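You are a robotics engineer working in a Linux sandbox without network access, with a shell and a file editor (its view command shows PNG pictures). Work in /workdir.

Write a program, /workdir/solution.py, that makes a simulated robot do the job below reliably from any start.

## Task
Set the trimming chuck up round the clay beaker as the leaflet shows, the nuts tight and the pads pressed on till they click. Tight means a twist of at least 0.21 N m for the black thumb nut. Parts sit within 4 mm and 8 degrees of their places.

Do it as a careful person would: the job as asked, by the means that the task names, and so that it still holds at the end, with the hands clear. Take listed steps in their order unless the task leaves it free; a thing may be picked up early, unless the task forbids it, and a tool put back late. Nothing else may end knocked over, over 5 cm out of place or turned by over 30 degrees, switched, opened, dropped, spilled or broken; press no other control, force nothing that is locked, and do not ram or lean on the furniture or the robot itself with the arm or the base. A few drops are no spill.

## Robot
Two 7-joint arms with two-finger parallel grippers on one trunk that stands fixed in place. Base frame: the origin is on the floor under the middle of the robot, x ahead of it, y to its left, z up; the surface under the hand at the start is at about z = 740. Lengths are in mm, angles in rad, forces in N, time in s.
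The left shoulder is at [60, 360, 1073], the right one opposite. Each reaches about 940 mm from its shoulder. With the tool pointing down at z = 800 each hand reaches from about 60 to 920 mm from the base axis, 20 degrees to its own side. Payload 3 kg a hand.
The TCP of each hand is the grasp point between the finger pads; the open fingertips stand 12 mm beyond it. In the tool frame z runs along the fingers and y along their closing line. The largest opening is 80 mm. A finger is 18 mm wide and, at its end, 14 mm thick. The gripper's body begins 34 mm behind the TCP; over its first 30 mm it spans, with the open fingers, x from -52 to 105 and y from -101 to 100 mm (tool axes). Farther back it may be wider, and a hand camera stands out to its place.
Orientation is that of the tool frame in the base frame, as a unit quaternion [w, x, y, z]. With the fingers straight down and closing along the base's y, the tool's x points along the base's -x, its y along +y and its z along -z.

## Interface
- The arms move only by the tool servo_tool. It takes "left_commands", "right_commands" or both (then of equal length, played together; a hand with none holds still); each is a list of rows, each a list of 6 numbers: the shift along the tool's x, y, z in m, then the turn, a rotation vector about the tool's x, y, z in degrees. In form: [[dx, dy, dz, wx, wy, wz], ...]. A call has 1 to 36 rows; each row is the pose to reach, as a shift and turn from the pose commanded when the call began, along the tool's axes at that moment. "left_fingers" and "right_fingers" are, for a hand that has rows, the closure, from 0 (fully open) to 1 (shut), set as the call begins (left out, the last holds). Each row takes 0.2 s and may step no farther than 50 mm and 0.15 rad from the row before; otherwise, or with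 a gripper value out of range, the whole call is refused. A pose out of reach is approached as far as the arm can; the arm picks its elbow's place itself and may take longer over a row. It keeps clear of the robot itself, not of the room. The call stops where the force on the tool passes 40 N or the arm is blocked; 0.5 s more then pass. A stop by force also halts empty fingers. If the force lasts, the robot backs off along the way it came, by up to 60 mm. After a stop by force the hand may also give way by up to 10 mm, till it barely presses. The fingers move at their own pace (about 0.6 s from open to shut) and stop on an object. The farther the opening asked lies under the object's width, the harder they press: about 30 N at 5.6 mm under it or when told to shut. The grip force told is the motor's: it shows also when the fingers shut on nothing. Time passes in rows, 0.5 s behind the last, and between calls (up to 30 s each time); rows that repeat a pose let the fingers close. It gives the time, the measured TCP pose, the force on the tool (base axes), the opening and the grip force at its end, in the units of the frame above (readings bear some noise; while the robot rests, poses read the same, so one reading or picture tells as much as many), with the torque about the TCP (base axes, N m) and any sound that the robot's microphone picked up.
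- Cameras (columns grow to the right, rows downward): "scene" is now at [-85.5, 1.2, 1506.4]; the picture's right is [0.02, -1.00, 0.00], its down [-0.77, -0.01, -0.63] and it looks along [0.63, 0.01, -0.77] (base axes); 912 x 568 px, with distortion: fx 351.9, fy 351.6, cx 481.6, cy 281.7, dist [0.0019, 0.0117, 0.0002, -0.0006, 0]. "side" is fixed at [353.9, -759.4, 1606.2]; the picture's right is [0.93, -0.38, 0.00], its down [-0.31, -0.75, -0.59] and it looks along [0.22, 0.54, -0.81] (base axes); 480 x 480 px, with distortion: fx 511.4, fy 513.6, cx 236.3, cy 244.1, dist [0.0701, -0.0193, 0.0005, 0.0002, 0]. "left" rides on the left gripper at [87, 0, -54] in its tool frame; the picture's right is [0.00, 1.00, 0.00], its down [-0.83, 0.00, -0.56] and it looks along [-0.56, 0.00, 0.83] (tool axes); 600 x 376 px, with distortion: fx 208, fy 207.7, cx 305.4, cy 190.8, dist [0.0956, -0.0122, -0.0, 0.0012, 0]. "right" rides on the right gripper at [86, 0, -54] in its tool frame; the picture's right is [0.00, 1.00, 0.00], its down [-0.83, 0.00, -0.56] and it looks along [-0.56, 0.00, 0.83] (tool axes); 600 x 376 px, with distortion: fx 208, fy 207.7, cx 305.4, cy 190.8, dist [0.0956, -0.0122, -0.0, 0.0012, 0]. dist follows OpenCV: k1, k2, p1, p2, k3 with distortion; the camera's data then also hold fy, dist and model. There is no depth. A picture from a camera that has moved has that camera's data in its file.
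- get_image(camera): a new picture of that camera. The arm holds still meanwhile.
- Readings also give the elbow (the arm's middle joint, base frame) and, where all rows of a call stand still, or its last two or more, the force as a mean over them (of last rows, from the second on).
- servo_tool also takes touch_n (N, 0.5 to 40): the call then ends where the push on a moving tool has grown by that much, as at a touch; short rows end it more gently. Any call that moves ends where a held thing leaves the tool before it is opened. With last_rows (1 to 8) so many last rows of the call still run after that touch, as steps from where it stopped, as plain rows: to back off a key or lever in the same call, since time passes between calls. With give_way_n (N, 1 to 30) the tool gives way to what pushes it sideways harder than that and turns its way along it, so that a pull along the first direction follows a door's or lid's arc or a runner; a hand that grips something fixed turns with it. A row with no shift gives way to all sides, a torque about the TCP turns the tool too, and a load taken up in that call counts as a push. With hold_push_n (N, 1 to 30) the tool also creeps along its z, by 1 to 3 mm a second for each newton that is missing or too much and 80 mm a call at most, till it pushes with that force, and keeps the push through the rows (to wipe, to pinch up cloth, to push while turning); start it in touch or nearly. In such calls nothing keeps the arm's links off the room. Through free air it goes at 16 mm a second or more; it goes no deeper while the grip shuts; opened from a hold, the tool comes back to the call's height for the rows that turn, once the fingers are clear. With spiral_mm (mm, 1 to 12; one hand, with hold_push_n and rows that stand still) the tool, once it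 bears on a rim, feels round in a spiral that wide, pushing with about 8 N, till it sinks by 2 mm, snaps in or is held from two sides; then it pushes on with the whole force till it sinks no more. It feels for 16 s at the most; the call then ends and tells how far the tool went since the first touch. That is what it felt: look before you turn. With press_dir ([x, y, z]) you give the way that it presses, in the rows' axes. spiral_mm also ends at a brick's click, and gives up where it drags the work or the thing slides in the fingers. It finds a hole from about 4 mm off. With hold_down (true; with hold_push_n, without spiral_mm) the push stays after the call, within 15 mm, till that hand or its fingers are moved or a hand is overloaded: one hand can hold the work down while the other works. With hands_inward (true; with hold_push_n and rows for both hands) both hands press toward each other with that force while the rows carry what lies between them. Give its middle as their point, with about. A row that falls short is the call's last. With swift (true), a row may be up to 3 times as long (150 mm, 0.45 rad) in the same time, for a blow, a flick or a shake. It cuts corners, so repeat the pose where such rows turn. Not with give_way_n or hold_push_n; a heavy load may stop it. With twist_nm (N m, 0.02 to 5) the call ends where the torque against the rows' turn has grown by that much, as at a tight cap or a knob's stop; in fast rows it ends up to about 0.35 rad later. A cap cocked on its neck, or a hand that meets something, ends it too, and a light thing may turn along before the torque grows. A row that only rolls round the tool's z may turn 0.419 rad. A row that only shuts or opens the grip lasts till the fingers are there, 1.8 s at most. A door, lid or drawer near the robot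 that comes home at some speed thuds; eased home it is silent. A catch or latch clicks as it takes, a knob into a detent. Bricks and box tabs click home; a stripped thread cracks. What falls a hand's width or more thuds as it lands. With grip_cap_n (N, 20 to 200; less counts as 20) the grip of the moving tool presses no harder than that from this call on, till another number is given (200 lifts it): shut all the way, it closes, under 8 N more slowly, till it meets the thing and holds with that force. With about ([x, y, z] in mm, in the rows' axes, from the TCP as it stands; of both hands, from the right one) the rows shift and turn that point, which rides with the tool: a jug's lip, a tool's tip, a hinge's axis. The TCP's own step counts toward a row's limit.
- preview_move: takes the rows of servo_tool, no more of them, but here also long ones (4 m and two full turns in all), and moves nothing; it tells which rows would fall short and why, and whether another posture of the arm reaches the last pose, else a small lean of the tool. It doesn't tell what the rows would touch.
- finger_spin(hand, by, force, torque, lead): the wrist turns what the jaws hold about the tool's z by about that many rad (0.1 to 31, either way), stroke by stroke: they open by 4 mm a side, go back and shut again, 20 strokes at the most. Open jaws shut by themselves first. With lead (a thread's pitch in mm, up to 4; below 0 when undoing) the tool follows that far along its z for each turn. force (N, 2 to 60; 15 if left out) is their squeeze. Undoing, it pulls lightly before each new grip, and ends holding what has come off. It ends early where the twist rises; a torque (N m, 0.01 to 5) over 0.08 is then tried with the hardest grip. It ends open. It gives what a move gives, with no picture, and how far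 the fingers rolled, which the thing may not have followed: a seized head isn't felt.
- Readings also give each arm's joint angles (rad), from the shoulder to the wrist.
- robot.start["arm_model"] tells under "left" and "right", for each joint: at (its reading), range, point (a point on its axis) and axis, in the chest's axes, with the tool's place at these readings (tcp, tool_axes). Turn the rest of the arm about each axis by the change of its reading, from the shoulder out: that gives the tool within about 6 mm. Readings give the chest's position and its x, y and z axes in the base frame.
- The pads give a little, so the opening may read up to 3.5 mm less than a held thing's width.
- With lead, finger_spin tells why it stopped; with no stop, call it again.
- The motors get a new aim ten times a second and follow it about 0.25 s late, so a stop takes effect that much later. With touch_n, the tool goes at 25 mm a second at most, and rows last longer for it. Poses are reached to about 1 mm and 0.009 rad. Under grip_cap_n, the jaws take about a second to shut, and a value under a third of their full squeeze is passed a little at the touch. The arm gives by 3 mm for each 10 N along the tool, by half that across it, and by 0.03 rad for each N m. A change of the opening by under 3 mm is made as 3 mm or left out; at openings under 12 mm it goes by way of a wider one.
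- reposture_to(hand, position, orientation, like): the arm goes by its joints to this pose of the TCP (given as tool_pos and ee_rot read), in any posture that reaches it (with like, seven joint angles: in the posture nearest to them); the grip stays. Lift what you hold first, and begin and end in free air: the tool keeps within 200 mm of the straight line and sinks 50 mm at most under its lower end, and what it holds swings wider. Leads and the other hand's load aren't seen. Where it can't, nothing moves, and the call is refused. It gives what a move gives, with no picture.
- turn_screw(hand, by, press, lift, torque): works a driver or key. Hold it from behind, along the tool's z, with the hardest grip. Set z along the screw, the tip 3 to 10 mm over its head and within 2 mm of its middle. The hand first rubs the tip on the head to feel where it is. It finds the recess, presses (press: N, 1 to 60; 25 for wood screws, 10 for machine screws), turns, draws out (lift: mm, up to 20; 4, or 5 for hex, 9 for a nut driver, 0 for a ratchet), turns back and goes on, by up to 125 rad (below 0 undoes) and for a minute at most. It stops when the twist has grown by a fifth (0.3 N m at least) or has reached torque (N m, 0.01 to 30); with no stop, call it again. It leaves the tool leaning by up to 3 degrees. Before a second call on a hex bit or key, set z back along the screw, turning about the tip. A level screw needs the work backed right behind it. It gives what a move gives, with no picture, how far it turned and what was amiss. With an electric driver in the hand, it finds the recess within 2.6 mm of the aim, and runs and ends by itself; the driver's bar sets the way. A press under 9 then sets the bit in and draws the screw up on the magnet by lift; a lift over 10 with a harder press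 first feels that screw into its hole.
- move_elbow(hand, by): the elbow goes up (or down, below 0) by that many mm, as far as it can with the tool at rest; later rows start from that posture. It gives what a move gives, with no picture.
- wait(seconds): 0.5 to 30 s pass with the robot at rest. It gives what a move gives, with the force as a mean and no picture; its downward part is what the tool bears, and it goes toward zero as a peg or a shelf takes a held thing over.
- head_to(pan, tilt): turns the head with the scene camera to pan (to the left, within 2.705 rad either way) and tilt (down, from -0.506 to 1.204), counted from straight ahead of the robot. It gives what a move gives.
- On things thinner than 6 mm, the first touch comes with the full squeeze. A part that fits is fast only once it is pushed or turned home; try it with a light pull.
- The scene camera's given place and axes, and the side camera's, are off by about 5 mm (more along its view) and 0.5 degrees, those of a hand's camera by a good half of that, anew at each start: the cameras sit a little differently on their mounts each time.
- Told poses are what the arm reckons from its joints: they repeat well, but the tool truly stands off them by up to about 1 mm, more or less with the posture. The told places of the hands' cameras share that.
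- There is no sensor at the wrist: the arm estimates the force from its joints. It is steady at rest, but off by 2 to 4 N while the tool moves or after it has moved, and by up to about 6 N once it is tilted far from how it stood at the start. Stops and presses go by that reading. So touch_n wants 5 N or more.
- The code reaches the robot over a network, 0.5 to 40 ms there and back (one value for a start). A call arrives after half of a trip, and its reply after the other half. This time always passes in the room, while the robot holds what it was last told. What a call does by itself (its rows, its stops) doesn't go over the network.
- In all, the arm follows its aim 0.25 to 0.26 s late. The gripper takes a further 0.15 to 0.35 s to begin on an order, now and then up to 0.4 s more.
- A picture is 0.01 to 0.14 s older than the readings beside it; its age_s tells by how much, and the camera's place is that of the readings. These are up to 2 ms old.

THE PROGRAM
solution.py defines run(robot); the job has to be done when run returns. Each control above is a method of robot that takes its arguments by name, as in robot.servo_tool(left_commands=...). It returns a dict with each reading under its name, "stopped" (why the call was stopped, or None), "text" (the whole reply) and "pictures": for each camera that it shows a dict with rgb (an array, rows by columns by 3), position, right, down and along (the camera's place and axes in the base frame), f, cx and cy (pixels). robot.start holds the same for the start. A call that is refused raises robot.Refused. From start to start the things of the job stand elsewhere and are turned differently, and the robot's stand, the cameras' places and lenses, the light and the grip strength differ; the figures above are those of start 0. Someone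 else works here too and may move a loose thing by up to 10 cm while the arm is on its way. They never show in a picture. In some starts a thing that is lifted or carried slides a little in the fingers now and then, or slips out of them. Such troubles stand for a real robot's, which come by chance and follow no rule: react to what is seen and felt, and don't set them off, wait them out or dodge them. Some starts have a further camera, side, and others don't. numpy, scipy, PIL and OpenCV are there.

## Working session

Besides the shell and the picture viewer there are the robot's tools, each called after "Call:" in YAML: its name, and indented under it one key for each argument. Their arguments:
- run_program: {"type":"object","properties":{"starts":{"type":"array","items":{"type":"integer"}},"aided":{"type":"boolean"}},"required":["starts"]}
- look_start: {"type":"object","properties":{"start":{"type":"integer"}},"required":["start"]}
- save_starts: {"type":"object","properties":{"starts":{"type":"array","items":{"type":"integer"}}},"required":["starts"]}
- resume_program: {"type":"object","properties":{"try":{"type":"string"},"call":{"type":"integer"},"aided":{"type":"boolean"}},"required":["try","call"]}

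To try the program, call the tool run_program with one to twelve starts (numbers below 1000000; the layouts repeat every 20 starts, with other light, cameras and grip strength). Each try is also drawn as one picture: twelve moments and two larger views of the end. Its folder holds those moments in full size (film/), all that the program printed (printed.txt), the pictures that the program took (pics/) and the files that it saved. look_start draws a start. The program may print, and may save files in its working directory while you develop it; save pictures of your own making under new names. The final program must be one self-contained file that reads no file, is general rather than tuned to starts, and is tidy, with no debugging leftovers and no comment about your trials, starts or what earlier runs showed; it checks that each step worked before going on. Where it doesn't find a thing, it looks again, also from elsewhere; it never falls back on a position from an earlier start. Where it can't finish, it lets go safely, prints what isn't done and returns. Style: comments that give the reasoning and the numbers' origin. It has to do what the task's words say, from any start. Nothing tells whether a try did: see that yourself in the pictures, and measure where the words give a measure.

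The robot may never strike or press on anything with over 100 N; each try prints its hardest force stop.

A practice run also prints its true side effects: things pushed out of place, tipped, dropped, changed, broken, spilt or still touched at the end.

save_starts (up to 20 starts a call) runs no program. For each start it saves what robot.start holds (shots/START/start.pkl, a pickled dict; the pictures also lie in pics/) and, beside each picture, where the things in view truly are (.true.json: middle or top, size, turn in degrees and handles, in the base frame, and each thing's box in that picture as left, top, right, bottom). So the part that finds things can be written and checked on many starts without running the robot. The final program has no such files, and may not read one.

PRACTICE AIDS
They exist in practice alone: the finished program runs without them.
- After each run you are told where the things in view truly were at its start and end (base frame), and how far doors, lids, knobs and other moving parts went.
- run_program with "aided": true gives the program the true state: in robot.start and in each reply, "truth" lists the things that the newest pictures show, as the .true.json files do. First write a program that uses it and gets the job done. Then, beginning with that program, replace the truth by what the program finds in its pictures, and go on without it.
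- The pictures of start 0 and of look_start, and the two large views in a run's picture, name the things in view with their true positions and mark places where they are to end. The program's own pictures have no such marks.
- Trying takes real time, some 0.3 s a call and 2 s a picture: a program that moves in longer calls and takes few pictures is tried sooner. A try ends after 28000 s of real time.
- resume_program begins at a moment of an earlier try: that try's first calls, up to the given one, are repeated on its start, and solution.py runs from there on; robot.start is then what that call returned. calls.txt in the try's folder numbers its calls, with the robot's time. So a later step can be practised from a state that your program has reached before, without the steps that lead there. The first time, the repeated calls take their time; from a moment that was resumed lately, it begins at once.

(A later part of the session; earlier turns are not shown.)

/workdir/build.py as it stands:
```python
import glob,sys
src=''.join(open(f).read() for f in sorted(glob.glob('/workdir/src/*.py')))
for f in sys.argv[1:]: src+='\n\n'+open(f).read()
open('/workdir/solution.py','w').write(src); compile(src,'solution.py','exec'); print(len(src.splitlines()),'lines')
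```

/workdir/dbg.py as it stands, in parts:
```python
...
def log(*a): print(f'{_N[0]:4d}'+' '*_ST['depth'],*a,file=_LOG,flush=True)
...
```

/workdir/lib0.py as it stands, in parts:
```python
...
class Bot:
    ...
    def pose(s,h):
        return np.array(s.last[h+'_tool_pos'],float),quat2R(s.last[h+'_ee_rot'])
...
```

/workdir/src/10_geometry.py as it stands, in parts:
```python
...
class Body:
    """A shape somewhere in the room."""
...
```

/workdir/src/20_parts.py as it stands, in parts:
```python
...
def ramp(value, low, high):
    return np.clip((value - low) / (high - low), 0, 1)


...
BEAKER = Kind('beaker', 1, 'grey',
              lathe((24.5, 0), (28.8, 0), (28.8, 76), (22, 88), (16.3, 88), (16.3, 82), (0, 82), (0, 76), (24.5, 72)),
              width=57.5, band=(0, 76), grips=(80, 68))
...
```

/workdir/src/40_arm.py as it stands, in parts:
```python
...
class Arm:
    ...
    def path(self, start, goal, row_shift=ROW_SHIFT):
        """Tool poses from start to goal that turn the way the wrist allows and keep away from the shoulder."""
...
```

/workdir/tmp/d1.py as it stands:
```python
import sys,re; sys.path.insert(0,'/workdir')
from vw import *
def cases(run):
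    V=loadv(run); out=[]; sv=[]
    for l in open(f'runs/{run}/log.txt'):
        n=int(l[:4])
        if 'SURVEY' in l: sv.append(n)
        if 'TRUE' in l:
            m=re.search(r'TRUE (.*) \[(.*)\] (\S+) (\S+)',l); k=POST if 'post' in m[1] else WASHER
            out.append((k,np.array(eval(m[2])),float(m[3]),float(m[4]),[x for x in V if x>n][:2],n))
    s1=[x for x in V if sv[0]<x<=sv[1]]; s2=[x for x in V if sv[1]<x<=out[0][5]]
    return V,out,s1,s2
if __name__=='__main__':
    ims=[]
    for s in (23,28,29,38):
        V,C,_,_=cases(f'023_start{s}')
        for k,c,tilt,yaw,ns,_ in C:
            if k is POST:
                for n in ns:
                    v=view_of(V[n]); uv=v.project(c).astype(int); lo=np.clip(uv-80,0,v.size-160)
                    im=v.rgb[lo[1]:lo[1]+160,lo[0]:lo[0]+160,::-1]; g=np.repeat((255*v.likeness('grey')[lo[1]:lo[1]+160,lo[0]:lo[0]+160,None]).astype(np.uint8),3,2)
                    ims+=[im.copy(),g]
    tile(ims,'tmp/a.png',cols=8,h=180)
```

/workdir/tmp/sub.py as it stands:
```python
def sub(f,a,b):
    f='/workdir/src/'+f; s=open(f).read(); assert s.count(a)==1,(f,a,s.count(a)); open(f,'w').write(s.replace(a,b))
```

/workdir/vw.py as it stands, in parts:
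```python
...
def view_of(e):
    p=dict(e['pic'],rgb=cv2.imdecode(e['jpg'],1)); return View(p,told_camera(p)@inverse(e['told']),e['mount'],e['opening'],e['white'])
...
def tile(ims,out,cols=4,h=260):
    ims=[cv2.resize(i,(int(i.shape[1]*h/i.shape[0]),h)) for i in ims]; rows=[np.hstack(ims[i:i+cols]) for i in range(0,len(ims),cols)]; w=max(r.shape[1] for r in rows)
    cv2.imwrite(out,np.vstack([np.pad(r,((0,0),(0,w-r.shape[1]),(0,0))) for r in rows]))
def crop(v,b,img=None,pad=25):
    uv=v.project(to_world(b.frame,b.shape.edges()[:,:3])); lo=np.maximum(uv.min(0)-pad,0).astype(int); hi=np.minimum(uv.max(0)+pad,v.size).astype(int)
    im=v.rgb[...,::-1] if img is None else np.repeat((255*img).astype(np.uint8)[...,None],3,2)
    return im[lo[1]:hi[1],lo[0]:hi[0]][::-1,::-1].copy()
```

View /workdir/tmp/a.png

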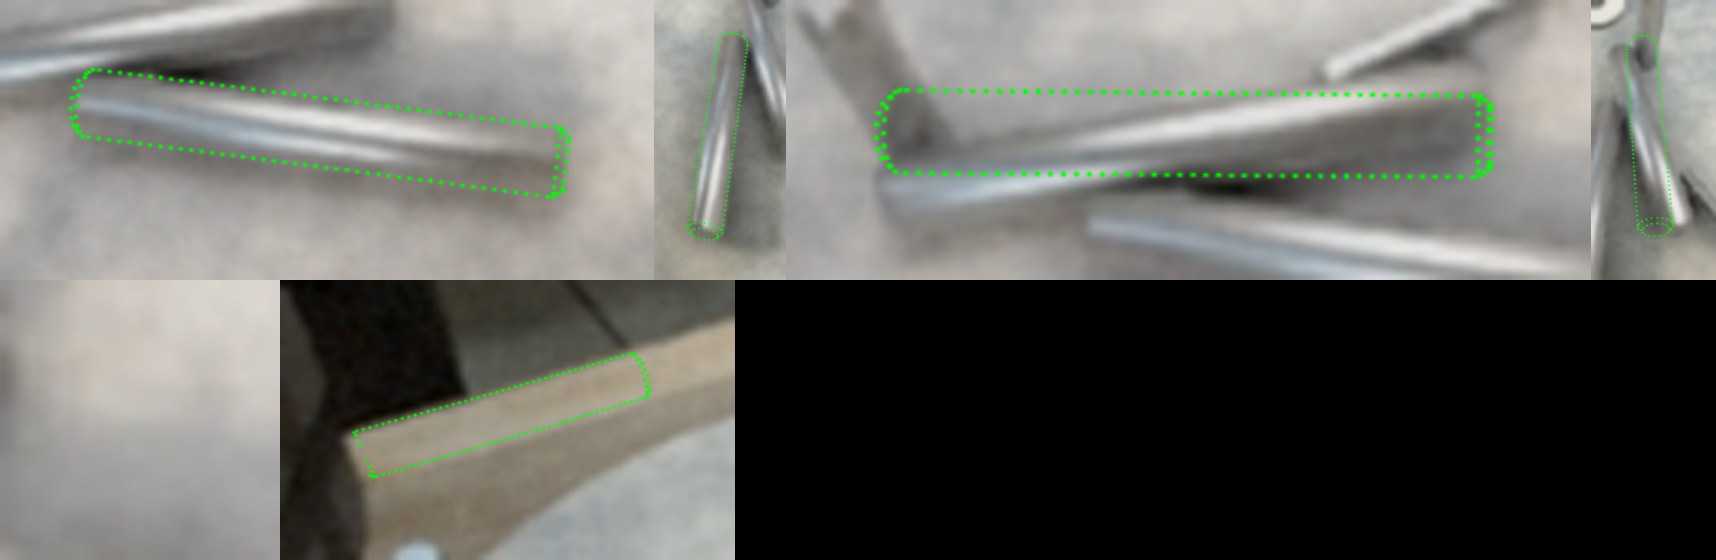

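```bash
cd /workdir && export OMP_NUM_THREADS=1 OPENBLAS_NUM_THREADS=1 && cat > tmp/d10.py <<'EOF'
import sys; sys.path.insert(0,'/workdir/tmp')
from d1 import *
ims=[]
V,C,s1,s2=cases('023_start23'); L=[(V[n],[700,-10,787]) for n in C[3][4]+C[4][4][:1]]
V,C,s1,s2=cases('023_start29'); L+=[(V[s1[3]],[555,-50,790]),(V[s1[0]],[555,-50,790])]
V,C,s1,s2=cases('023_start38'); L+=[(V[s1[3]],C[3][1]-30*Z)]
for e,c in L:
    v=view_of(e); b=Body(BEAKER.shape,pose(np.array(c)-40*Z))
    light=np.log(v.channels[...,0]+25)
    dog=cv2.GaussianBlur(light,(0,0),0.8)-cv2.GaussianBlur(light,(0,0),3)
    s=cv2.GaussianBlur(np.abs(dog),(0,0),2)
    ims+=[crop(v,b),crop(v,b,ramp(s,0.02,0.05))]
tile(ims,'tmp/a.png',cols=6,h=240)
EOF
python tmp/d10.py
```

```text
(no output)
```

View /workdir/tmp/a.png

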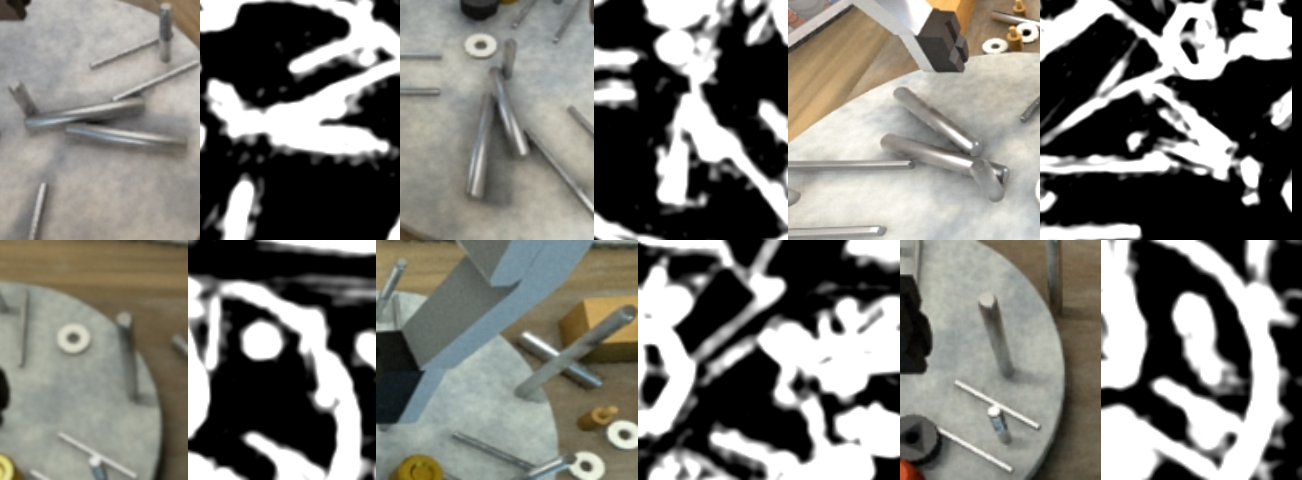

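```bash
cd /workdir && python build.py dbg.py && df -h /workdir | tail -1
```

```text
1960 lines
/dev/vda        252G  3.2G   78G   4% /
```

Call:
run_program:
  starts: [40,41,43,47,48,49,52,53,54,57,58,59]

```text
start 40: the program ran to its end; ended at 1681 s after 994 calls; force stops 1, the hardest at 40 N; side effects: none; picture: runs/024_start40/film.png
truly, at the start (base frame, mm): chuck plate middle [565.0, -75.0, 789.0], turned -90.0 degrees; chuck jaw middle [548.0, 126.0, 761.0], turned 54.0 degrees; nylon washer middle [580.0, -245.0, 766.0], turned -90.0 degrees; steel chuck post middle [655.0, -265.0, 787.0], turned -90.0 degrees; chuck jaw middle [571.0, 343.0, 749.0], turned -178.0 degrees; nylon washer middle [580.0, -295.0, 766.0], turned -90.0 degrees; steel chuck post middle [655.0, -320.0, 787.0], turned -90.0 degrees; chuck jaw middle [671.0, 225.0, 761.0], turned -135.0 degrees; nylon washer middle [580.0, -345.0, 766.0], turned -90.0 degrees; steel chuck post middle [655.0, -375.0, 787.0], turned -90.0 degrees; cork mat middle [435.0, 105.0, 758.0], turned -90.0 degrees; wooden centring cone middle [401.0, 200.0, 771.0], turned 47.0 degrees; upturned clay beaker middle [429.0, 346.0, 768.0], turned -174.0 degrees; brass trimming spinner middle [406.0, 37.0, 762.0], turned 111.0 degrees; black thumb nut middle [534.0, -256.0, 760.0], turned 126.0 degrees; rubber pad middle [417.0, -108.0, 765.0], turned 118.0 degrees
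truly, at the end (base frame, mm): chuck plate middle [565.0, -76.0, 789.0], turned -90.0 degrees; chuck jaw middle [637.0, -75.0, 791.0], turned 0.0 degrees; nylon washer middle [659.0, -76.0, 802.0], turned -91.0 degrees; steel chuck post middle [608.0, -75.0, 817.0], turned -73.0 degrees; chuck jaw middle [530.0, -14.0, 791.0], turned 120.0 degrees; nylon washer middle [518.0, 6.0, 802.0], turned -121.0 degrees; steel chuck post middle [544.0, -39.0, 817.0], turned -89.0 degrees; chuck jaw middle [530.0, -138.0, 791.0], turned -120.0 degrees; nylon washer middle [519.0, -157.0, 802.0], turned -59.0 degrees; steel chuck post middle [545.0, -113.0, 817.0], turned -43.0 degrees; cork mat middle [566.0, -76.0, 788.0], turned -59.0 degrees; wooden centring cone middle [566.0, -76.0, 813.0], turned 46.0 degrees; upturned clay beaker middle [565.0, -76.0, 838.0], turned 11.0 degrees; brass trimming spinner middle [565.0, -76.0, 886.0], turned 111.0 degrees; black thumb nut middle [659.0, -76.0, 812.0], turned 114.0 degrees; rubber pad middle [544.0, -39.0, 849.0], turned 117.0 degrees
The chuck is set up.
calls [994, 133] cpu 105

start 41: the program ran to its end; ended at 1868 s after 1132 calls; force stops 0; side effects: none; picture: runs/024_start41/film.png
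truly, at the start (base frame, mm): chuck plate middle [715.0, 25.0, 789.0], turned -90.0 degrees; chuck jaw middle [808.0, 222.0, 761.0], turned 66.0 degrees; nylon washer middle [730.0, -145.0, 766.0], turned -90.0 degrees; steel chuck post middle [805.0, -165.0, 787.0], turned -90.0 degrees; chuck jaw middle [676.0, 271.0, 761.0], turned 44.0 degrees; nylon washer middle [730.0, -195.0, 766.0], turned -90.0 degrees; steel chuck post middle [805.0, -220.0, 787.0], turned -90.0 degrees; chuck jaw middle [730.0, 403.0, 759.0], turned 32.0 degrees; nylon washer middle [730.0, -245.0, 766.0], turned -90.0 degrees; steel chuck post middle [805.0, -275.0, 787.0], turned -90.0 degrees; cork mat middle [585.0, 205.0, 758.0], turned -90.0 degrees; wooden centring cone middle [543.0, 307.0, 771.0], turned -45.0 degrees; upturned clay beaker middle [633.0, 386.0, 796.0], turned -32.0 degrees; brass trimming spinner middle [567.0, 91.0, 762.0], turned 8.0 degrees; black thumb nut middle [655.0, -145.0, 760.0], turned 90.0 degrees; rubber pad middle [569.0, -91.0, 765.0], turned -167.0 degrees
truly, at the end (base frame, mm): chuck plate middle [714.0, 25.0, 789.0], turned -90.0 degrees; chuck jaw middle [785.0, 26.0, 791.0], turned 0.0 degrees; nylon washer middle [667.0, 107.0, 802.0], turned -74.0 degrees; steel chuck post middle [757.0, 26.0, 817.0], turned -89.0 degrees; chuck jaw middle [679.0, 86.0, 791.0], turned 119.0 degrees; nylon washer middle [808.0, 25.0, 802.0], turned -44.0 degrees; steel chuck post middle [693.0, 61.0, 817.0], turned -74.0 degrees; chuck jaw middle [679.0, -36.0, 791.0], turned -119.0 degrees; nylon washer middle [668.0, -56.0, 802.0], turned -45.0 degrees; steel chuck post middle [694.0, -11.0, 817.0], turned -90.0 degrees; cork mat middle [715.0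, 25.0, 788.0], turned -73.0 degrees; wooden centring cone middle [715.0, 25.0, 813.0], turned -43.0 degrees; upturned clay beaker middle [714.0, 25.0, 838.0], turned -31.0 degrees; brass trimming spinner middle [714.0, 26.0, 886.0], turned 7.0 degrees; black thumb nut middle [808.0, 26.0, 812.0], turned 119.0 degrees; rubber pad middle [757.0, 26.0, 849.0], turned -163.0 degrees
The chuck is set up.
calls [1132, 135] cpu 173

start 43: the program ran to its end; ended at 1911 s after 1202 calls; force stops 0; side effects: chuck beaker on the floor; picture: runs/024_start43/film.png
truly, at the start (base frame, mm): chuck plate middle [665.0, 25.0, 789.0], turned -90.0 degrees; chuck jaw middle [791.0, 237.0, 761.0], turned 84.0 degrees; nylon washer middle [680.0, -145.0, 766.0], turned -90.0 degrees; steel chuck post middle [755.0, -165.0, 787.0], turned -90.0 degrees; chuck jaw middle [737.0, 274.0, 761.0], turned 97.0 degrees; nylon washer middle [680.0, -195.0, 766.0], turned -90.0 degrees; steel chuck post middle [755.0, -220.0, 787.0], turned -90.0 degrees; chuck jaw middle [665.0, 428.0, 749.0], turned -2.0 degrees; nylon washer middle [680.0, -245.0, 766.0], turned -90.0 degrees; steel chuck post middle [755.0, -275.0, 787.0], turned -90.0 degrees; cork mat middle [474.0, 215.0, 755.0], turned 0.0 degrees; wooden centring cone middle [516.0, 302.0, 771.0], turned 123.0 degrees; upturned clay beaker middle [504.0, 380.0, 796.0], turned 177.0 degrees; brass trimming spinner middle [520.0, 110.0, 762.0], turned -90.0 degrees; black thumb nut middle [515.0, 53.0, 760.0], turned 3.0 degrees; rubber pad middle [506.0, -103.0, 765.0], turned 14.0 degrees
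truly, at the end (base frame, mm): chuck plate middle [666.0, 25.0, 789.0], turned -90.0 degrees; chuck jaw middle [631.0, -37.0, 791.0], turned -119.0 degrees; nylon washer middle [619.0, 106.0, 802.0], turned -91.0 degrees; steel chuck post middle [645.0, -11.0, 817.0], turned -88.0 degrees; chuck jaw middle [738.0, 25.0, 791.0], turned 0.0 degrees; nylon washer middle [760.0, 25.0, 802.0], turned -45.0 degrees; steel chuck post middle [646.0, 62.0, 817.0], turned -90.0 degrees; chuck jaw middle [631.0, 87.0, 791.0], turned 120.0 degrees; nylon washer middle [619.0, -57.0, 802.0], turned -13.0 degrees; steel chuck post middle [709.0, 25.0, 817.0], turned -90.0 degrees; cork mat middle [667.0, 24.0, 788.0], turned -30.0 degrees; wooden centring cone middle [666.0, 25.0, 813.0], turned 123.0 degrees; upturned clay beaker middle [337.0, 473.0, 29.0], turned 65.0 degrees; brass trimming spinner middle [520.0, 110.0, 762.0], turned -90.0 degrees; black thumb nut middle [760.0, 24.0, 812.0], turned -4.0 degrees; rubber pad middle [646.0, 62.0, 849.0], turned 7.0 degrees
Trying again: the beaker is not where it was.
Not finished: no beaker is to be found. Fitted so far: {'cork mat': 1, 'cone': 1, 'jaw': 3, 'washer': 3, 'thumb nut': 3, 'post': 3, 'pad': 3}.
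calls [1202, 168] cpu 140

start 47: the program ran to its end; ended at 1883 s after 1140 calls; force stops 0; side effects: none; picture: runs/024_start47/film.png
truly, at the start (base frame, mm): chuck plate middle [715.0, -75.0, 789.0], turned -90.0 degrees; chuck jaw middle [837.0, 130.0, 761.0], turned 120.0 degrees; nylon washer middle [730.0, -245.0, 766.0], turned -90.0 degrees; steel chuck post middle [805.0, -265.0, 787.0], turned -90.0 degrees; chuck jaw middle [687.0, 340.0, 749.0], turned -174.0 degrees; nylon washer middle [730.0, -295.0, 766.0], turned -90.0 degrees; steel chuck post middle [805.0, -320.0, 787.0], turned -90.0 degrees; chuck jaw middle [554.0, 280.0, 761.0], turned -9.0 degrees; nylon washer middle [730.0, -345.0, 766.0], turned -90.0 degrees; steel chuck post middle [805.0, -375.0, 787.0], turned -90.0 degrees; cork mat middle [585.0, 105.0, 758.0], turned -90.0 degrees; wooden centring cone middle [658.0, 151.0, 771.0], turned 111.0 degrees; upturned clay beaker middle [809.0, 363.0, 769.0], turned 3.0 degrees; brass trimming spinner middle [570.0, 10.0, 762.0], turned -90.0 degrees; black thumb nut middle [619.0, -236.0, 760.0], turned 90.0 degrees; rubber pad middle [640.0, -284.0, 765.0], turned -114.0 degrees
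truly, at the end (base frame, mm): chuck plate middle [715.0, -75.0, 789.0], turned -91.0 degrees; chuck jaw middle [680.0, -12.0, 791.0], turned 119.0 degrees; nylon washer middle [669.0, 8.0, 802.0], turned -120.0 degrees; steel chuck post middle [694.0, -110.0, 817.0], turned -14.0 degrees; chuck jaw middle [679.0, -135.0, 791.0], turned -120.0 degrees; nylon washer middle [809.0, -76.0, 802.0], turned -90.0 degrees; steel chuck post middle [694.0, -38.0, 817.0], turned -89.0 degrees; chuck jaw middle [786.0, -76.0, 791.0], turned -1.0 degrees; nylon washer middle [667.0, -156.0, 802.0], turned -30.0 degrees; steel chuck post middle [757.0, -75.0, 817.0], turned -75.0 degrees; cork mat middle [716.0, -75.0, 788.0], turned -89.0 degrees; wooden centring cone middle [716.0, -75.0, 813.0], turned 109.0 degrees; upturned clay beaker middle [715.0, -74.0, 838.0], turned -144.0 degrees; brass trimming spinner middle [714.0, -73.0, 886.0], turned -90.0 degrees; black thumb nut middle [667.0, -156.0, 812.0], turned 69.0 degrees; rubber pad middle [694.0, -110.0, 849.0], turned -109.0 degrees
The chuck is set up.
calls [1140, 137] cpu 138

start 48: the program ran to its end; ended at 2051 s after 1247 calls; force stops 0; side effects: none; picture: runs/024_start48/film.png
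truly, at the start (base frame, mm): chuck plate middle [615.0, 75.0, 789.0], turned -90.0 degrees; chuck jaw middle [741.0, 438.0, 761.0], turned -153.0 degrees; nylon washer middle [630.0, -95.0, 766.0], turned -90.0 degrees; steel chuck post middle [705.0, -115.0, 787.0], turned -90.0 degrees; chuck jaw middle [443.0, 360.0, 761.0], turned -18.0 degrees; nylon washer middle [630.0, -145.0, 766.0], turned -90.0 degrees; steel chuck post middle [705.0, -170.0, 787.0], turned -90.0 degrees; chuck jaw middle [640.0, 445.0, 761.0], turned -64.0 degrees; nylon washer middle [630.0, -195.0, 766.0], turned -90.0 degrees; steel chuck post middle [705.0, -225.0, 787.0], turned -90.0 degrees; cork mat middle [713.0, 256.0, 758.0], turned -163.0 degrees; wooden centring cone middle [557.0, 305.0, 771.0], turned 79.0 degrees; upturned clay beaker middle [473.0, 520.0, 769.0], turned -1.0 degrees; brass trimming spinner middle [470.0, 160.0, 762.0], turned -90.0 degrees; black thumb nut middle [534.0, -116.0, 760.0], turned 58.0 degrees; rubber pad middle [481.0, -124.0, 765.0], turned -107.0 degrees
truly, at the end (base frame, mm): chuck plate middle [615.0, 75.0, 789.0], turned -90.0 degrees; chuck jaw middle [580.0, 138.0, 791.0], turned 120.0 degrees; nylon washer middle [708.0, 75.0, 802.0], turned -75.0 degrees; steel chuck post middle [545.0, 100.0, 790.0], turned -50.0 degrees; chuck jaw middle [579.0, 14.0, 791.0], turned -120.0 degrees; nylon washer middle [568.0, -6.0, 802.0], turned -45.0 degrees; steel chuck post middle [595.0, 113.0, 817.0], turned -61.0 degrees; chuck jaw middle [686.0, 75.0, 791.0], turned 0.0 degrees; nylon washer middle [568.0, 157.0, 802.0], turned 0.0 degrees; steel chuck post middle [658.0, 75.0, 817.0], turned -89.0 degrees; cork mat middle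 [616.0, 75.0, 788.0], turned -163.0 degrees; wooden centring cone middle [615.0, 75.0, 813.0], turned 78.0 degrees; upturned clay beaker middle [473.0, 520.0, 769.0], turned -1.0 degrees; brass trimming spinner middle [470.0, 160.0, 762.0], turned -90.0 degrees; black thumb nut middle [709.0, 75.0, 812.0], turned 52.0 degrees; rubber pad middle [481.0, -124.0, 765.0], turned -107.0 degrees
Trying again: the post does not go home.
Not finished: the post can not be gripped where it lies. Fitted so far: {'cork mat': 1, 'cone': 1, 'jaw': 3, 'washer': 3, 'thumb nut': 3, 'post': 2}.
calls [1247, 155] cpu 209

start 49: the program ran to its end; ended at 1931 s after 1197 calls; force stops 0; side effects: none; picture: runs/024_start49/film.png
truly, at the start (base frame, mm): chuck plate middle [515.0, 25.0, 789.0], turned -90.0 degrees; chuck jaw middle [484.0, 226.0, 761.0], turned -9.0 degrees; nylon washer middle [530.0, -145.0, 766.0], turned -90.0 degrees; steel chuck post middle [605.0, -165.0, 787.0], turned -90.0 degrees; chuck jaw middle [603.0, 273.0, 761.0], turned 27.0 degrees; nylon washer middle [530.0, -195.0, 766.0], turned -90.0 degrees; steel chuck post middle [605.0, -220.0, 787.0], turned -90.0 degrees; chuck jaw middle [464.0, 392.0, 761.0], turned -165.0 degrees; nylon washer middle [530.0, -245.0, 766.0], turned -90.0 degrees; steel chuck post middle [605.0, -275.0, 787.0], turned -90.0 degrees; cork mat middle [328.0, 183.0, 756.0], turned -141.0 degrees; wooden centring cone middle [544.0, 418.0, 759.0], turned -172.0 degrees; upturned clay beaker middle [340.0, 300.0, 796.0], turned 59.0 degrees; brass trimming spinner middle [365.0, -24.0, 762.0], turned 171.0 degrees; black thumb nut middle [455.0, -145.0, 760.0], turned 90.0 degrees; rubber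 pad middle [380.0, -145.0, 765.0], turned 90.0 degrees
truly, at the end (base frame, mm): chuck plate middle [514.0, 26.0, 789.0], turned -90.0 degrees; chuck jaw middle [479.0, -36.0, 791.0], turned -120.0 degrees; nylon washer middle [468.0, 108.0, 802.0], turned -121.0 degrees; steel chuck post middle [493.0, -11.0, 817.0], turned -89.0 degrees; chuck jaw middle [586.0, 25.0, 791.0], turned 0.0 degrees; nylon washer middle [467.0, -56.0, 802.0], turned -48.0 degrees; steel chuck post middle [494.0, 63.0, 817.0], turned -106.0 degrees; chuck jaw middle [479.0, 88.0, 791.0], turned 120.0 degrees; nylon washer middle [608.0, 25.0, 802.0], turned -90.0 degrees; steel chuck post middle [557.0, 25.0, 817.0], turned -90.0 degrees; cork mat middle [515.0, 26.0, 788.0], turned -175.0 degrees; wooden centring cone middle [515.0, 26.0, 813.0], turned -174.0 degrees; upturned clay beaker middle [514.0, 25.0, 838.0], turned 89.0 degrees; brass trimming spinner middle [514.0, 26.0, 886.0], turned 169.0 degrees; black thumb nut middle [608.0, 25.0, 812.0], turned 66.0 degrees; rubber pad middle [494.0, 63.0, 849.0], turned 89.0 degrees
Trying again: the fingers did not get round the pad.
Trying again: the fingers did not get round the pad.
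Trying again: the fingers did not get round the pad.
Trying again: the fingers did not get round the pad.
Trying again: the beaker slipped out of the fingers.
The chuck is set up.
calls [1197, 154] cpu 135

start 52: the program ran to its end; ended at 1708 s after 1027 calls; force stops 0; side effects: none; picture: runs/024_start52/film.png
truly, at the start (base frame, mm): chuck plate middle [515.0, -25.0, 789.0], turned -90.0 degrees; chuck jaw middle [524.0, 138.0, 761.0], turned 179.0 degrees; nylon washer middle [530.0, -195.0, 766.0], turned -90.0 degrees; steel chuck post middle [605.0, -215.0, 787.0], turned -90.0 degrees; chuck jaw middle [436.0, 382.0, 755.0], turned -106.0 degrees; nylon washer middle [530.0, -245.0, 766.0], turned -90.0 degrees; steel chuck post middle [605.0, -270.0, 787.0], turned -90.0 degrees; chuck jaw middle [580.0, 266.0, 761.0], turned 157.0 degrees; nylon washer middle [530.0, -295.0, 766.0], turned -90.0 degrees; steel chuck post middle [605.0, -325.0, 787.0], turned -90.0 degrees; cork mat middle [350.0, 99.0, 758.0], turned -84.0 degrees; wooden centring cone middle [533.0, 365.0, 765.0], turned -77.0 degrees; upturned clay beaker middle [466.0, 256.0, 796.0], turned -137.0 degrees; brass trimming spinner middle [356.0, 22.0, 762.0], turned -23.0 degrees; black thumb nut middle [473.0, -197.0, 760.0], turned -177.0 degrees; rubber pad middle [366.0, -151.0, 765.0], turned 64.0 degrees
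truly, at the end (base frame, mm): chuck plate middle [516.0, -25.0, 789.0], turned -90.0 degrees; chuck jaw middle [481.0, 37.0, 791.0], turned 119.0 degrees; nylon washer middle [609.0, -26.0, 802.0], turned -91.0 degrees; steel chuck post middle [496.0, 12.0, 817.0], turned -88.0 degrees; chuck jaw middle [587.0, -26.0, 791.0], turned 0.0 degrees; nylon washer middle [470.0, 57.0, 802.0], turned 10.0 degrees; steel chuck post middle [558.0, -26.0, 817.0], turned -59.0 degrees; chuck jaw middle [480.0, -86.0, 791.0], turned -120.0 degrees; nylon washer middle [468.0, -107.0, 802.0], turned -46.0 degrees; steel chuck post middle [496.0, -61.0, 817.0], turned -91.0 degrees; cork mat middle [516.0, -24.0, 788.0], turned -129.0 degrees; wooden centring cone middle [516.0, -26.0, 813.0], turned -81.0 degrees; upturned clay beaker middle [516.0, -25.0, 838.0], turned 178.0 degrees; brass trimming spinner middle [517.0, -25.0, 886.0], turned -25.0 degrees; black thumb nut middle [468.0, -106.0, 812.0], turned 165.0 degrees; rubber pad middle [558.0, -26.0, 849.0], turned 69.0 degrees
The chuck is set up.
calls [1027, 133] cpu 116

start 53: the program ran to its end; ended at 1695 s after 1030 calls; force stops 0; side effects: none; picture: runs/024_start53/film.png
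truly, at the start (base frame, mm): chuck plate middle [615.0, -75.0, 789.0], turned -90.0 degrees; chuck jaw middle [760.0, 113.0, 760.0], turned 109.0 degrees; nylon washer middle [630.0, -245.0, 766.0], turned -90.0 degrees; steel chuck post middle [705.0, -265.0, 787.0], turned -90.0 degrees; chuck jaw middle [662.0, 175.0, 761.0], turned -180.0 degrees; nylon washer middle [630.0, -295.0, 766.0], turned -90.0 degrees; steel chuck post middle [705.0, -320.0, 787.0], turned -90.0 degrees; chuck jaw middle [655.0, 274.0, 761.0], turned -42.0 degrees; nylon washer middle [630.0, -345.0, 766.0], turned -90.0 degrees; steel chuck post middle [705.0, -375.0, 787.0], turned -90.0 degrees; cork mat middle [428.0, -172.0, 756.0], turned 180.0 degrees; wooden centring cone middle [455.0, 213.0, 771.0], turned -95.0 degrees; upturned clay beaker middle [524.0, 380.0, 768.0], turned 178.0 degrees; brass trimming spinner middle [462.0, 35.0, 762.0], turned 156.0 degrees; black thumb nut middle [555.0, -245.0, 760.0], turned 90.0 degrees; rubber pad middle [512.0, -242.0, 765.0], turned 118.0 degrees
truly, at the end (base frame, mm): chuck plate middle [616.0, -74.0, 789.0], turned -90.0 degrees; chuck jaw middle [581.0, -12.0, 791.0], turned 120.0 degrees; nylon washer middle [569.0, -156.0, 802.0], turned -91.0 degrees; steel chuck post middle [659.0, -74.0, 817.0], turned -60.0 degrees; chuck jaw middle [580.0, -137.0, 791.0], turned -120.0 degrees; nylon washer middle [570.0, 7.0, 802.0], turned -150.0 degrees; steel chuck post middle [595.0, -37.0, 817.0], turned -87.0 degrees; chuck jaw middle [688.0, -75.0, 791.0], turned -1.0 degrees; nylon washer middle [710.0, -75.0, 802.0], turned -118.0 degrees; steel chuck post middle [595.0, -112.0, 817.0], turned -90.0 degrees;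 cork mat middle [617.0, -75.0, 788.0], turned -151.0 degrees; upturned clay beaker middle [614.0, -74.0, 838.0], turned 91.0 degrees; brass trimming spinner middle [616.0, -74.0, 886.0], turned 149.0 degrees; black thumb nut middle [568.0, -156.0, 812.0], turned 68.0 degrees; rubber pad middle [595.0, -112.0, 849.0], turned 118.0 degrees; black thumb nut middle [710.0, -75.0, 812.0], turned 112.0 degrees
Trying again: the spinner slipped out of the fingers.
The chuck is set up.
calls [1030, 142] cpu 102

start 54: the program ran to its end; ended at 1873 s after 1124 calls; force stops 1, the hardest at 40 N; side effects: none; picture: runs/024_start54/film.png
truly, at the start (base frame, mm): chuck plate middle [615.0, 25.0, 789.0], turned -90.0 degrees; chuck jaw middle [684.0, 213.0, 761.0], turned 150.0 degrees; nylon washer middle [630.0, -145.0, 766.0], turned -90.0 degrees; steel chuck post middle [705.0, -165.0, 787.0], turned -90.0 degrees; chuck jaw middle [549.0, 251.0, 761.0], turned -107.0 degrees; nylon washer middle [630.0, -195.0, 766.0], turned -90.0 degrees; steel chuck post middle [705.0, -220.0, 787.0], turned -90.0 degrees; chuck jaw middle [710.0, 357.0, 761.0], turned -23.0 degrees; nylon washer middle [630.0, -245.0, 766.0], turned -90.0 degrees; steel chuck post middle [705.0, -275.0, 787.0], turned -90.0 degrees; cork mat middle [485.0, 205.0, 758.0], turned -90.0 degrees; wooden centring cone middle [469.0, 344.0, 771.0], turned 134.0 degrees; upturned clay beaker middle [572.0, 446.0, 784.0], turned 173.0 degrees; brass trimming spinner middle [470.0, 110.0, 762.0], turned -90.0 degrees; black thumb nut middle [456.0, -104.0, 760.0], turned -174.0 degrees; rubber pad middle [513.0, -172.0, 765.0], turned -155.0 degrees
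truly, at the end (base frame, mm): chuck plate middle [614.0, 24.0, 789.0], turned -90.0 degrees; chuck jaw middle [578.0, -37.0, 791.0], turned -119.0 degrees; nylon washer middle [707.0, 25.0, 802.0], turned -90.0 degrees; steel chuck post middle [592.0, -12.0, 817.0], turned -88.0 degrees; chuck jaw middle [578.0, 87.0, 791.0], turned 121.0 degrees; nylon washer middle [566.0, 106.0, 802.0], turned -90.0 degrees; steel chuck post middle [593.0, 62.0, 817.0], turned -90.0 degrees; chuck jaw middle [685.0, 25.0, 791.0], turned 0.0 degrees; nylon washer middle [567.0, -58.0, 802.0], turned -50.0 degrees; steel chuck post middle [656.0, 25.0, 817.0], turned -90.0 degrees; cork mat middle [614.0, 24.0, 788.0], turned -72.0 degrees; wooden centring cone middle [614.0, 24.0, 813.0], turned 135.0 degrees; upturned clay beaker middle [614.0, 23.0, 838.0], turned 152.0 degrees; brass trimming spinner middle [614.0, 24.0, 886.0], turned -89.0 degrees; black thumb nut middle [566.0, 106.0, 812.0], turned 153.0 degrees; rubber pad middle [656.0, 25.0, 849.0], turned -119.0 degrees
Trying again: the jaw slipped out of the fingers.
Trying again: the washer slipped out of the fingers.
Trying again: the thumb nut is not where it was.
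The chuck is set up.
calls [1124, 164] cpu 132

start 57: the program ran to its end; ended at 1908 s after 1183 calls; force stops 1, the hardest at 40 N; side effects: none; picture: runs/024_start57/film.png
truly, at the start (base frame, mm): chuck plate middle [715.0, -25.0, 789.0], turned -90.0 degrees; chuck jaw middle [530.0, 164.0, 760.0], turned -50.0 degrees; nylon washer middle [730.0, -195.0, 766.0], turned -90.0 degrees; steel chuck post middle [805.0, -215.0, 787.0], turned -90.0 degrees; chuck jaw middle [762.0, 225.0, 761.0], turned -180.0 degrees; nylon washer middle [730.0, -245.0, 766.0], turned -90.0 degrees; steel chuck post middle [805.0, -270.0, 787.0], turned -90.0 degrees; chuck jaw middle [741.0, 365.0, 756.0], turned -155.0 degrees; nylon washer middle [730.0, -295.0, 766.0], turned -90.0 degrees; steel chuck post middle [805.0, -325.0, 787.0], turned -90.0 degrees; cork mat middle [530.0, -64.0, 756.0], turned -121.0 degrees; wooden centring cone middle [646.0, 386.0, 759.0], turned 170.0 degrees; upturned clay beaker middle [669.0, 258.0, 796.0], turned -2.0 degrees; brass trimming spinner middle [570.0, 60.0, 762.0], turned -90.0 degrees; black thumb nut middle [626.0, -187.0, 760.0], turned -156.0 degrees; rubber pad middle [580.0, -195.0, 765.0], turned 90.0 degrees
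truly, at the end (base frame, mm): chuck plate middle [717.0, -24.0, 789.0], turned -90.0 degrees; chuck jaw middle [788.0, -25.0, 791.0], turned 0.0 degrees; nylon washer middle [670.0, 58.0, 802.0], turned -120.0 degrees; steel chuck post middle [759.0, -25.0, 817.0], turned -88.0 degrees; chuck jaw middle [680.0, -86.0, 791.0], turned -120.0 degrees; nylon washer middle [811.0, -25.0, 802.0], turned -61.0 degrees; steel chuck post middle [697.0, 13.0, 817.0], turned -88.0 degrees; chuck jaw middle [682.0, 39.0, 791.0], turned 120.0 degrees; nylon washer middle [669.0, -105.0, 802.0], turned -31.0 degrees; steel chuck post middle [695.0, -61.0, 817.0], turned -14.0 degrees; cork mat middle [718.0, -24.0, 788.0], turned -49.0 degrees; wooden centring cone middle [718.0, -25.0, 813.0], turned 169.0 degrees; upturned clay beaker middle [717.0, -24.0, 838.0], turned -2.0 degrees; brass trimming spinner middle [718.0, -23.0, 886.0], turned -93.0 degrees; black thumb nut middle [669.0, -105.0, 812.0], turned -165.0 degrees; rubber pad middle [697.0, 13.0, 849.0], turned 92.0 degrees
The chuck is set up.
calls [1183, 137] cpu 142

start 58: the program ran to its end; ended at 1795 s after 1091 calls; force stops 0; side effects: none; picture: runs/024_start58/film.png
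truly, at the start (base frame, mm): chuck plate middle [565.0, 75.0, 789.0], turned -90.0 degrees; chuck jaw middle [612.0, 255.0, 761.0], turned -180.0 degrees; nylon washer middle [580.0, -95.0, 766.0], turned -90.0 degrees; steel chuck post middle [655.0, -115.0, 787.0], turned -90.0 degrees; chuck jaw middle [505.0, 477.0, 756.0], turned -81.0 degrees; nylon washer middle [580.0, -145.0, 766.0], turned -90.0 degrees; steel chuck post middle [655.0, -170.0, 787.0], turned -90.0 degrees; chuck jaw middle [665.0, 397.0, 761.0], turned -112.0 degrees; nylon washer middle [580.0, -195.0, 766.0], turned -90.0 degrees; steel chuck post middle [655.0, -225.0, 787.0], turned -90.0 degrees; cork mat middle [399.0, 48.0, 758.0], turned -86.0 degrees; wooden centring cone middle [409.0, 463.0, 766.0], turned 164.0 degrees; upturned clay beaker middle [522.0, 365.0, 796.0], turned 162.0 degrees; brass trimming spinner middle [409.0, 191.0, 762.0], turned 48.0 degrees; black thumb nut middle [505.0, -95.0, 760.0], turned 90.0 degrees; rubber pad middle [411.0, -21.0, 765.0], turned 168.0 degrees
truly, at the end (base frame, mm): chuck plate middle [565.0, 76.0, 789.0], turned -90.0 degrees; chuck jaw middle [530.0, 15.0, 791.0], turned -121.0 degrees; nylon washer middle [519.0, 158.0, 802.0], turned -134.0 degrees; steel chuck post middle [544.0, 114.0, 817.0], turned -90.0 degrees; chuck jaw middle [530.0, 139.0, 791.0], turned 119.0 degrees; nylon washer middle [519.0, -5.0, 802.0], turned -14.0 degrees; steel chuck post middle [608.0, 77.0, 817.0], turned -90.0 degrees; chuck jaw middle [637.0, 76.0, 791.0], turned 0.0 degrees; nylon washer middle [660.0, 76.0, 802.0], turned -90.0 degrees; steel chuck post middle [545.0, 40.0, 817.0], turned -90.0 degrees; cork mat middle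 [566.0, 76.0, 788.0], turned -73.0 degrees; wooden centring cone middle [566.0, 76.0, 813.0], turned 165.0 degrees; upturned clay beaker middle [566.0, 76.0, 838.0], turned -123.0 degrees; brass trimming spinner middle [565.0, 76.0, 886.0], turned 47.0 degrees; black thumb nut middle [659.0, 76.0, 812.0], turned 69.0 degrees; rubber pad middle [545.0, 40.0, 849.0], turned 165.0 degrees
The chuck is set up.
calls [1091, 133] cpu 112

start 59: the program ran to its end; ended at 2303 s after 1455 calls; force stops 0; side effects: none; picture: runs/024_start59/film.png
truly, at the start (base frame, mm): chuck plate middle [665.0, 75.0, 789.0], turned -90.0 degrees; chuck jaw middle [757.0, 244.0, 761.0], turned -154.0 degrees; nylon washer middle [680.0, -95.0, 766.0], turned -90.0 degrees; steel chuck post middle [755.0, -115.0, 787.0], turned -90.0 degrees; chuck jaw middle [536.0, 325.0, 761.0], turned 14.0 degrees; nylon washer middle [680.0, -145.0, 766.0], turned -90.0 degrees; steel chuck post middle [755.0, -170.0, 787.0], turned -90.0 degrees; chuck jaw middle [744.0, 449.0, 760.0], turned 135.0 degrees; nylon washer middle [680.0, -195.0, 766.0], turned -90.0 degrees; steel chuck post middle [755.0, -225.0, 787.0], turned -90.0 degrees; cork mat middle [545.0, 248.0, 758.0], turned -173.0 degrees; wooden centring cone middle [594.0, 481.0, 759.0], turned 157.0 degrees; upturned clay beaker middle [682.0, 344.0, 796.0], turned -161.0 degrees; brass trimming spinner middle [512.0, 15.0, 762.0], turned 165.0 degrees; black thumb nut middle [591.0, -80.0, 760.0], turned -77.0 degrees; rubber pad middle [544.0, -99.0, 765.0], turned -94.0 degrees
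truly, at the end (base frame, mm): chuck plate middle [663.0, 76.0, 789.0], turned -91.0 degrees; chuck jaw middle [628.0, 139.0, 791.0], turned 119.0 degrees; nylon washer middle [757.0, 75.0, 802.0], turned -91.0 degrees; steel chuck post middle [642.0, 114.0, 817.0], turned -92.0 degrees; chuck jaw middle [734.0, 75.0, 791.0], turned -1.0 degrees; nylon washer middle [615.0, -5.0, 802.0], turned -14.0 degrees; steel chuck post middle [642.0, 40.0, 817.0], turned -90.0 degrees; chuck jaw middle [627.0, 15.0, 791.0], turned -120.0 degrees; nylon washer middle [617.0, 158.0, 802.0], turned -92.0 degrees; steel chuck post middle [705.0, 76.0, 817.0], turned -90.0 degrees; cork mat middle [664.0, 76.0, 788.0], turned -171.0 degrees; wooden centring cone middle [664.0, 76.0, 813.0], turned 156.0 degrees; upturned clay beaker middle [663.0, 75.0, 838.0], turned -161.0 degrees; brass trimming spinner middle [663.0, 75.0, 886.0], turned 165.0 degrees; black thumb nut middle [757.0, 75.0, 812.0], turned -81.0 degrees; rubber pad middle [705.0, 76.0, 849.0], turned -105.0 degrees
Trying again: the cork mat slipped out of the fingers.
Trying again: the fingers did not get round the cork mat.
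Trying again: the cork mat is not where it was.
Trying again: the fingers did not get round the cork mat.
Trying again: the jaw slipped out of the fingers.
Trying again: the thumb nut slipped out of the fingers.
Trying again: the pad slipped out of the fingers.
The chuck is set up.
calls [1455, 196] cpu 183
```

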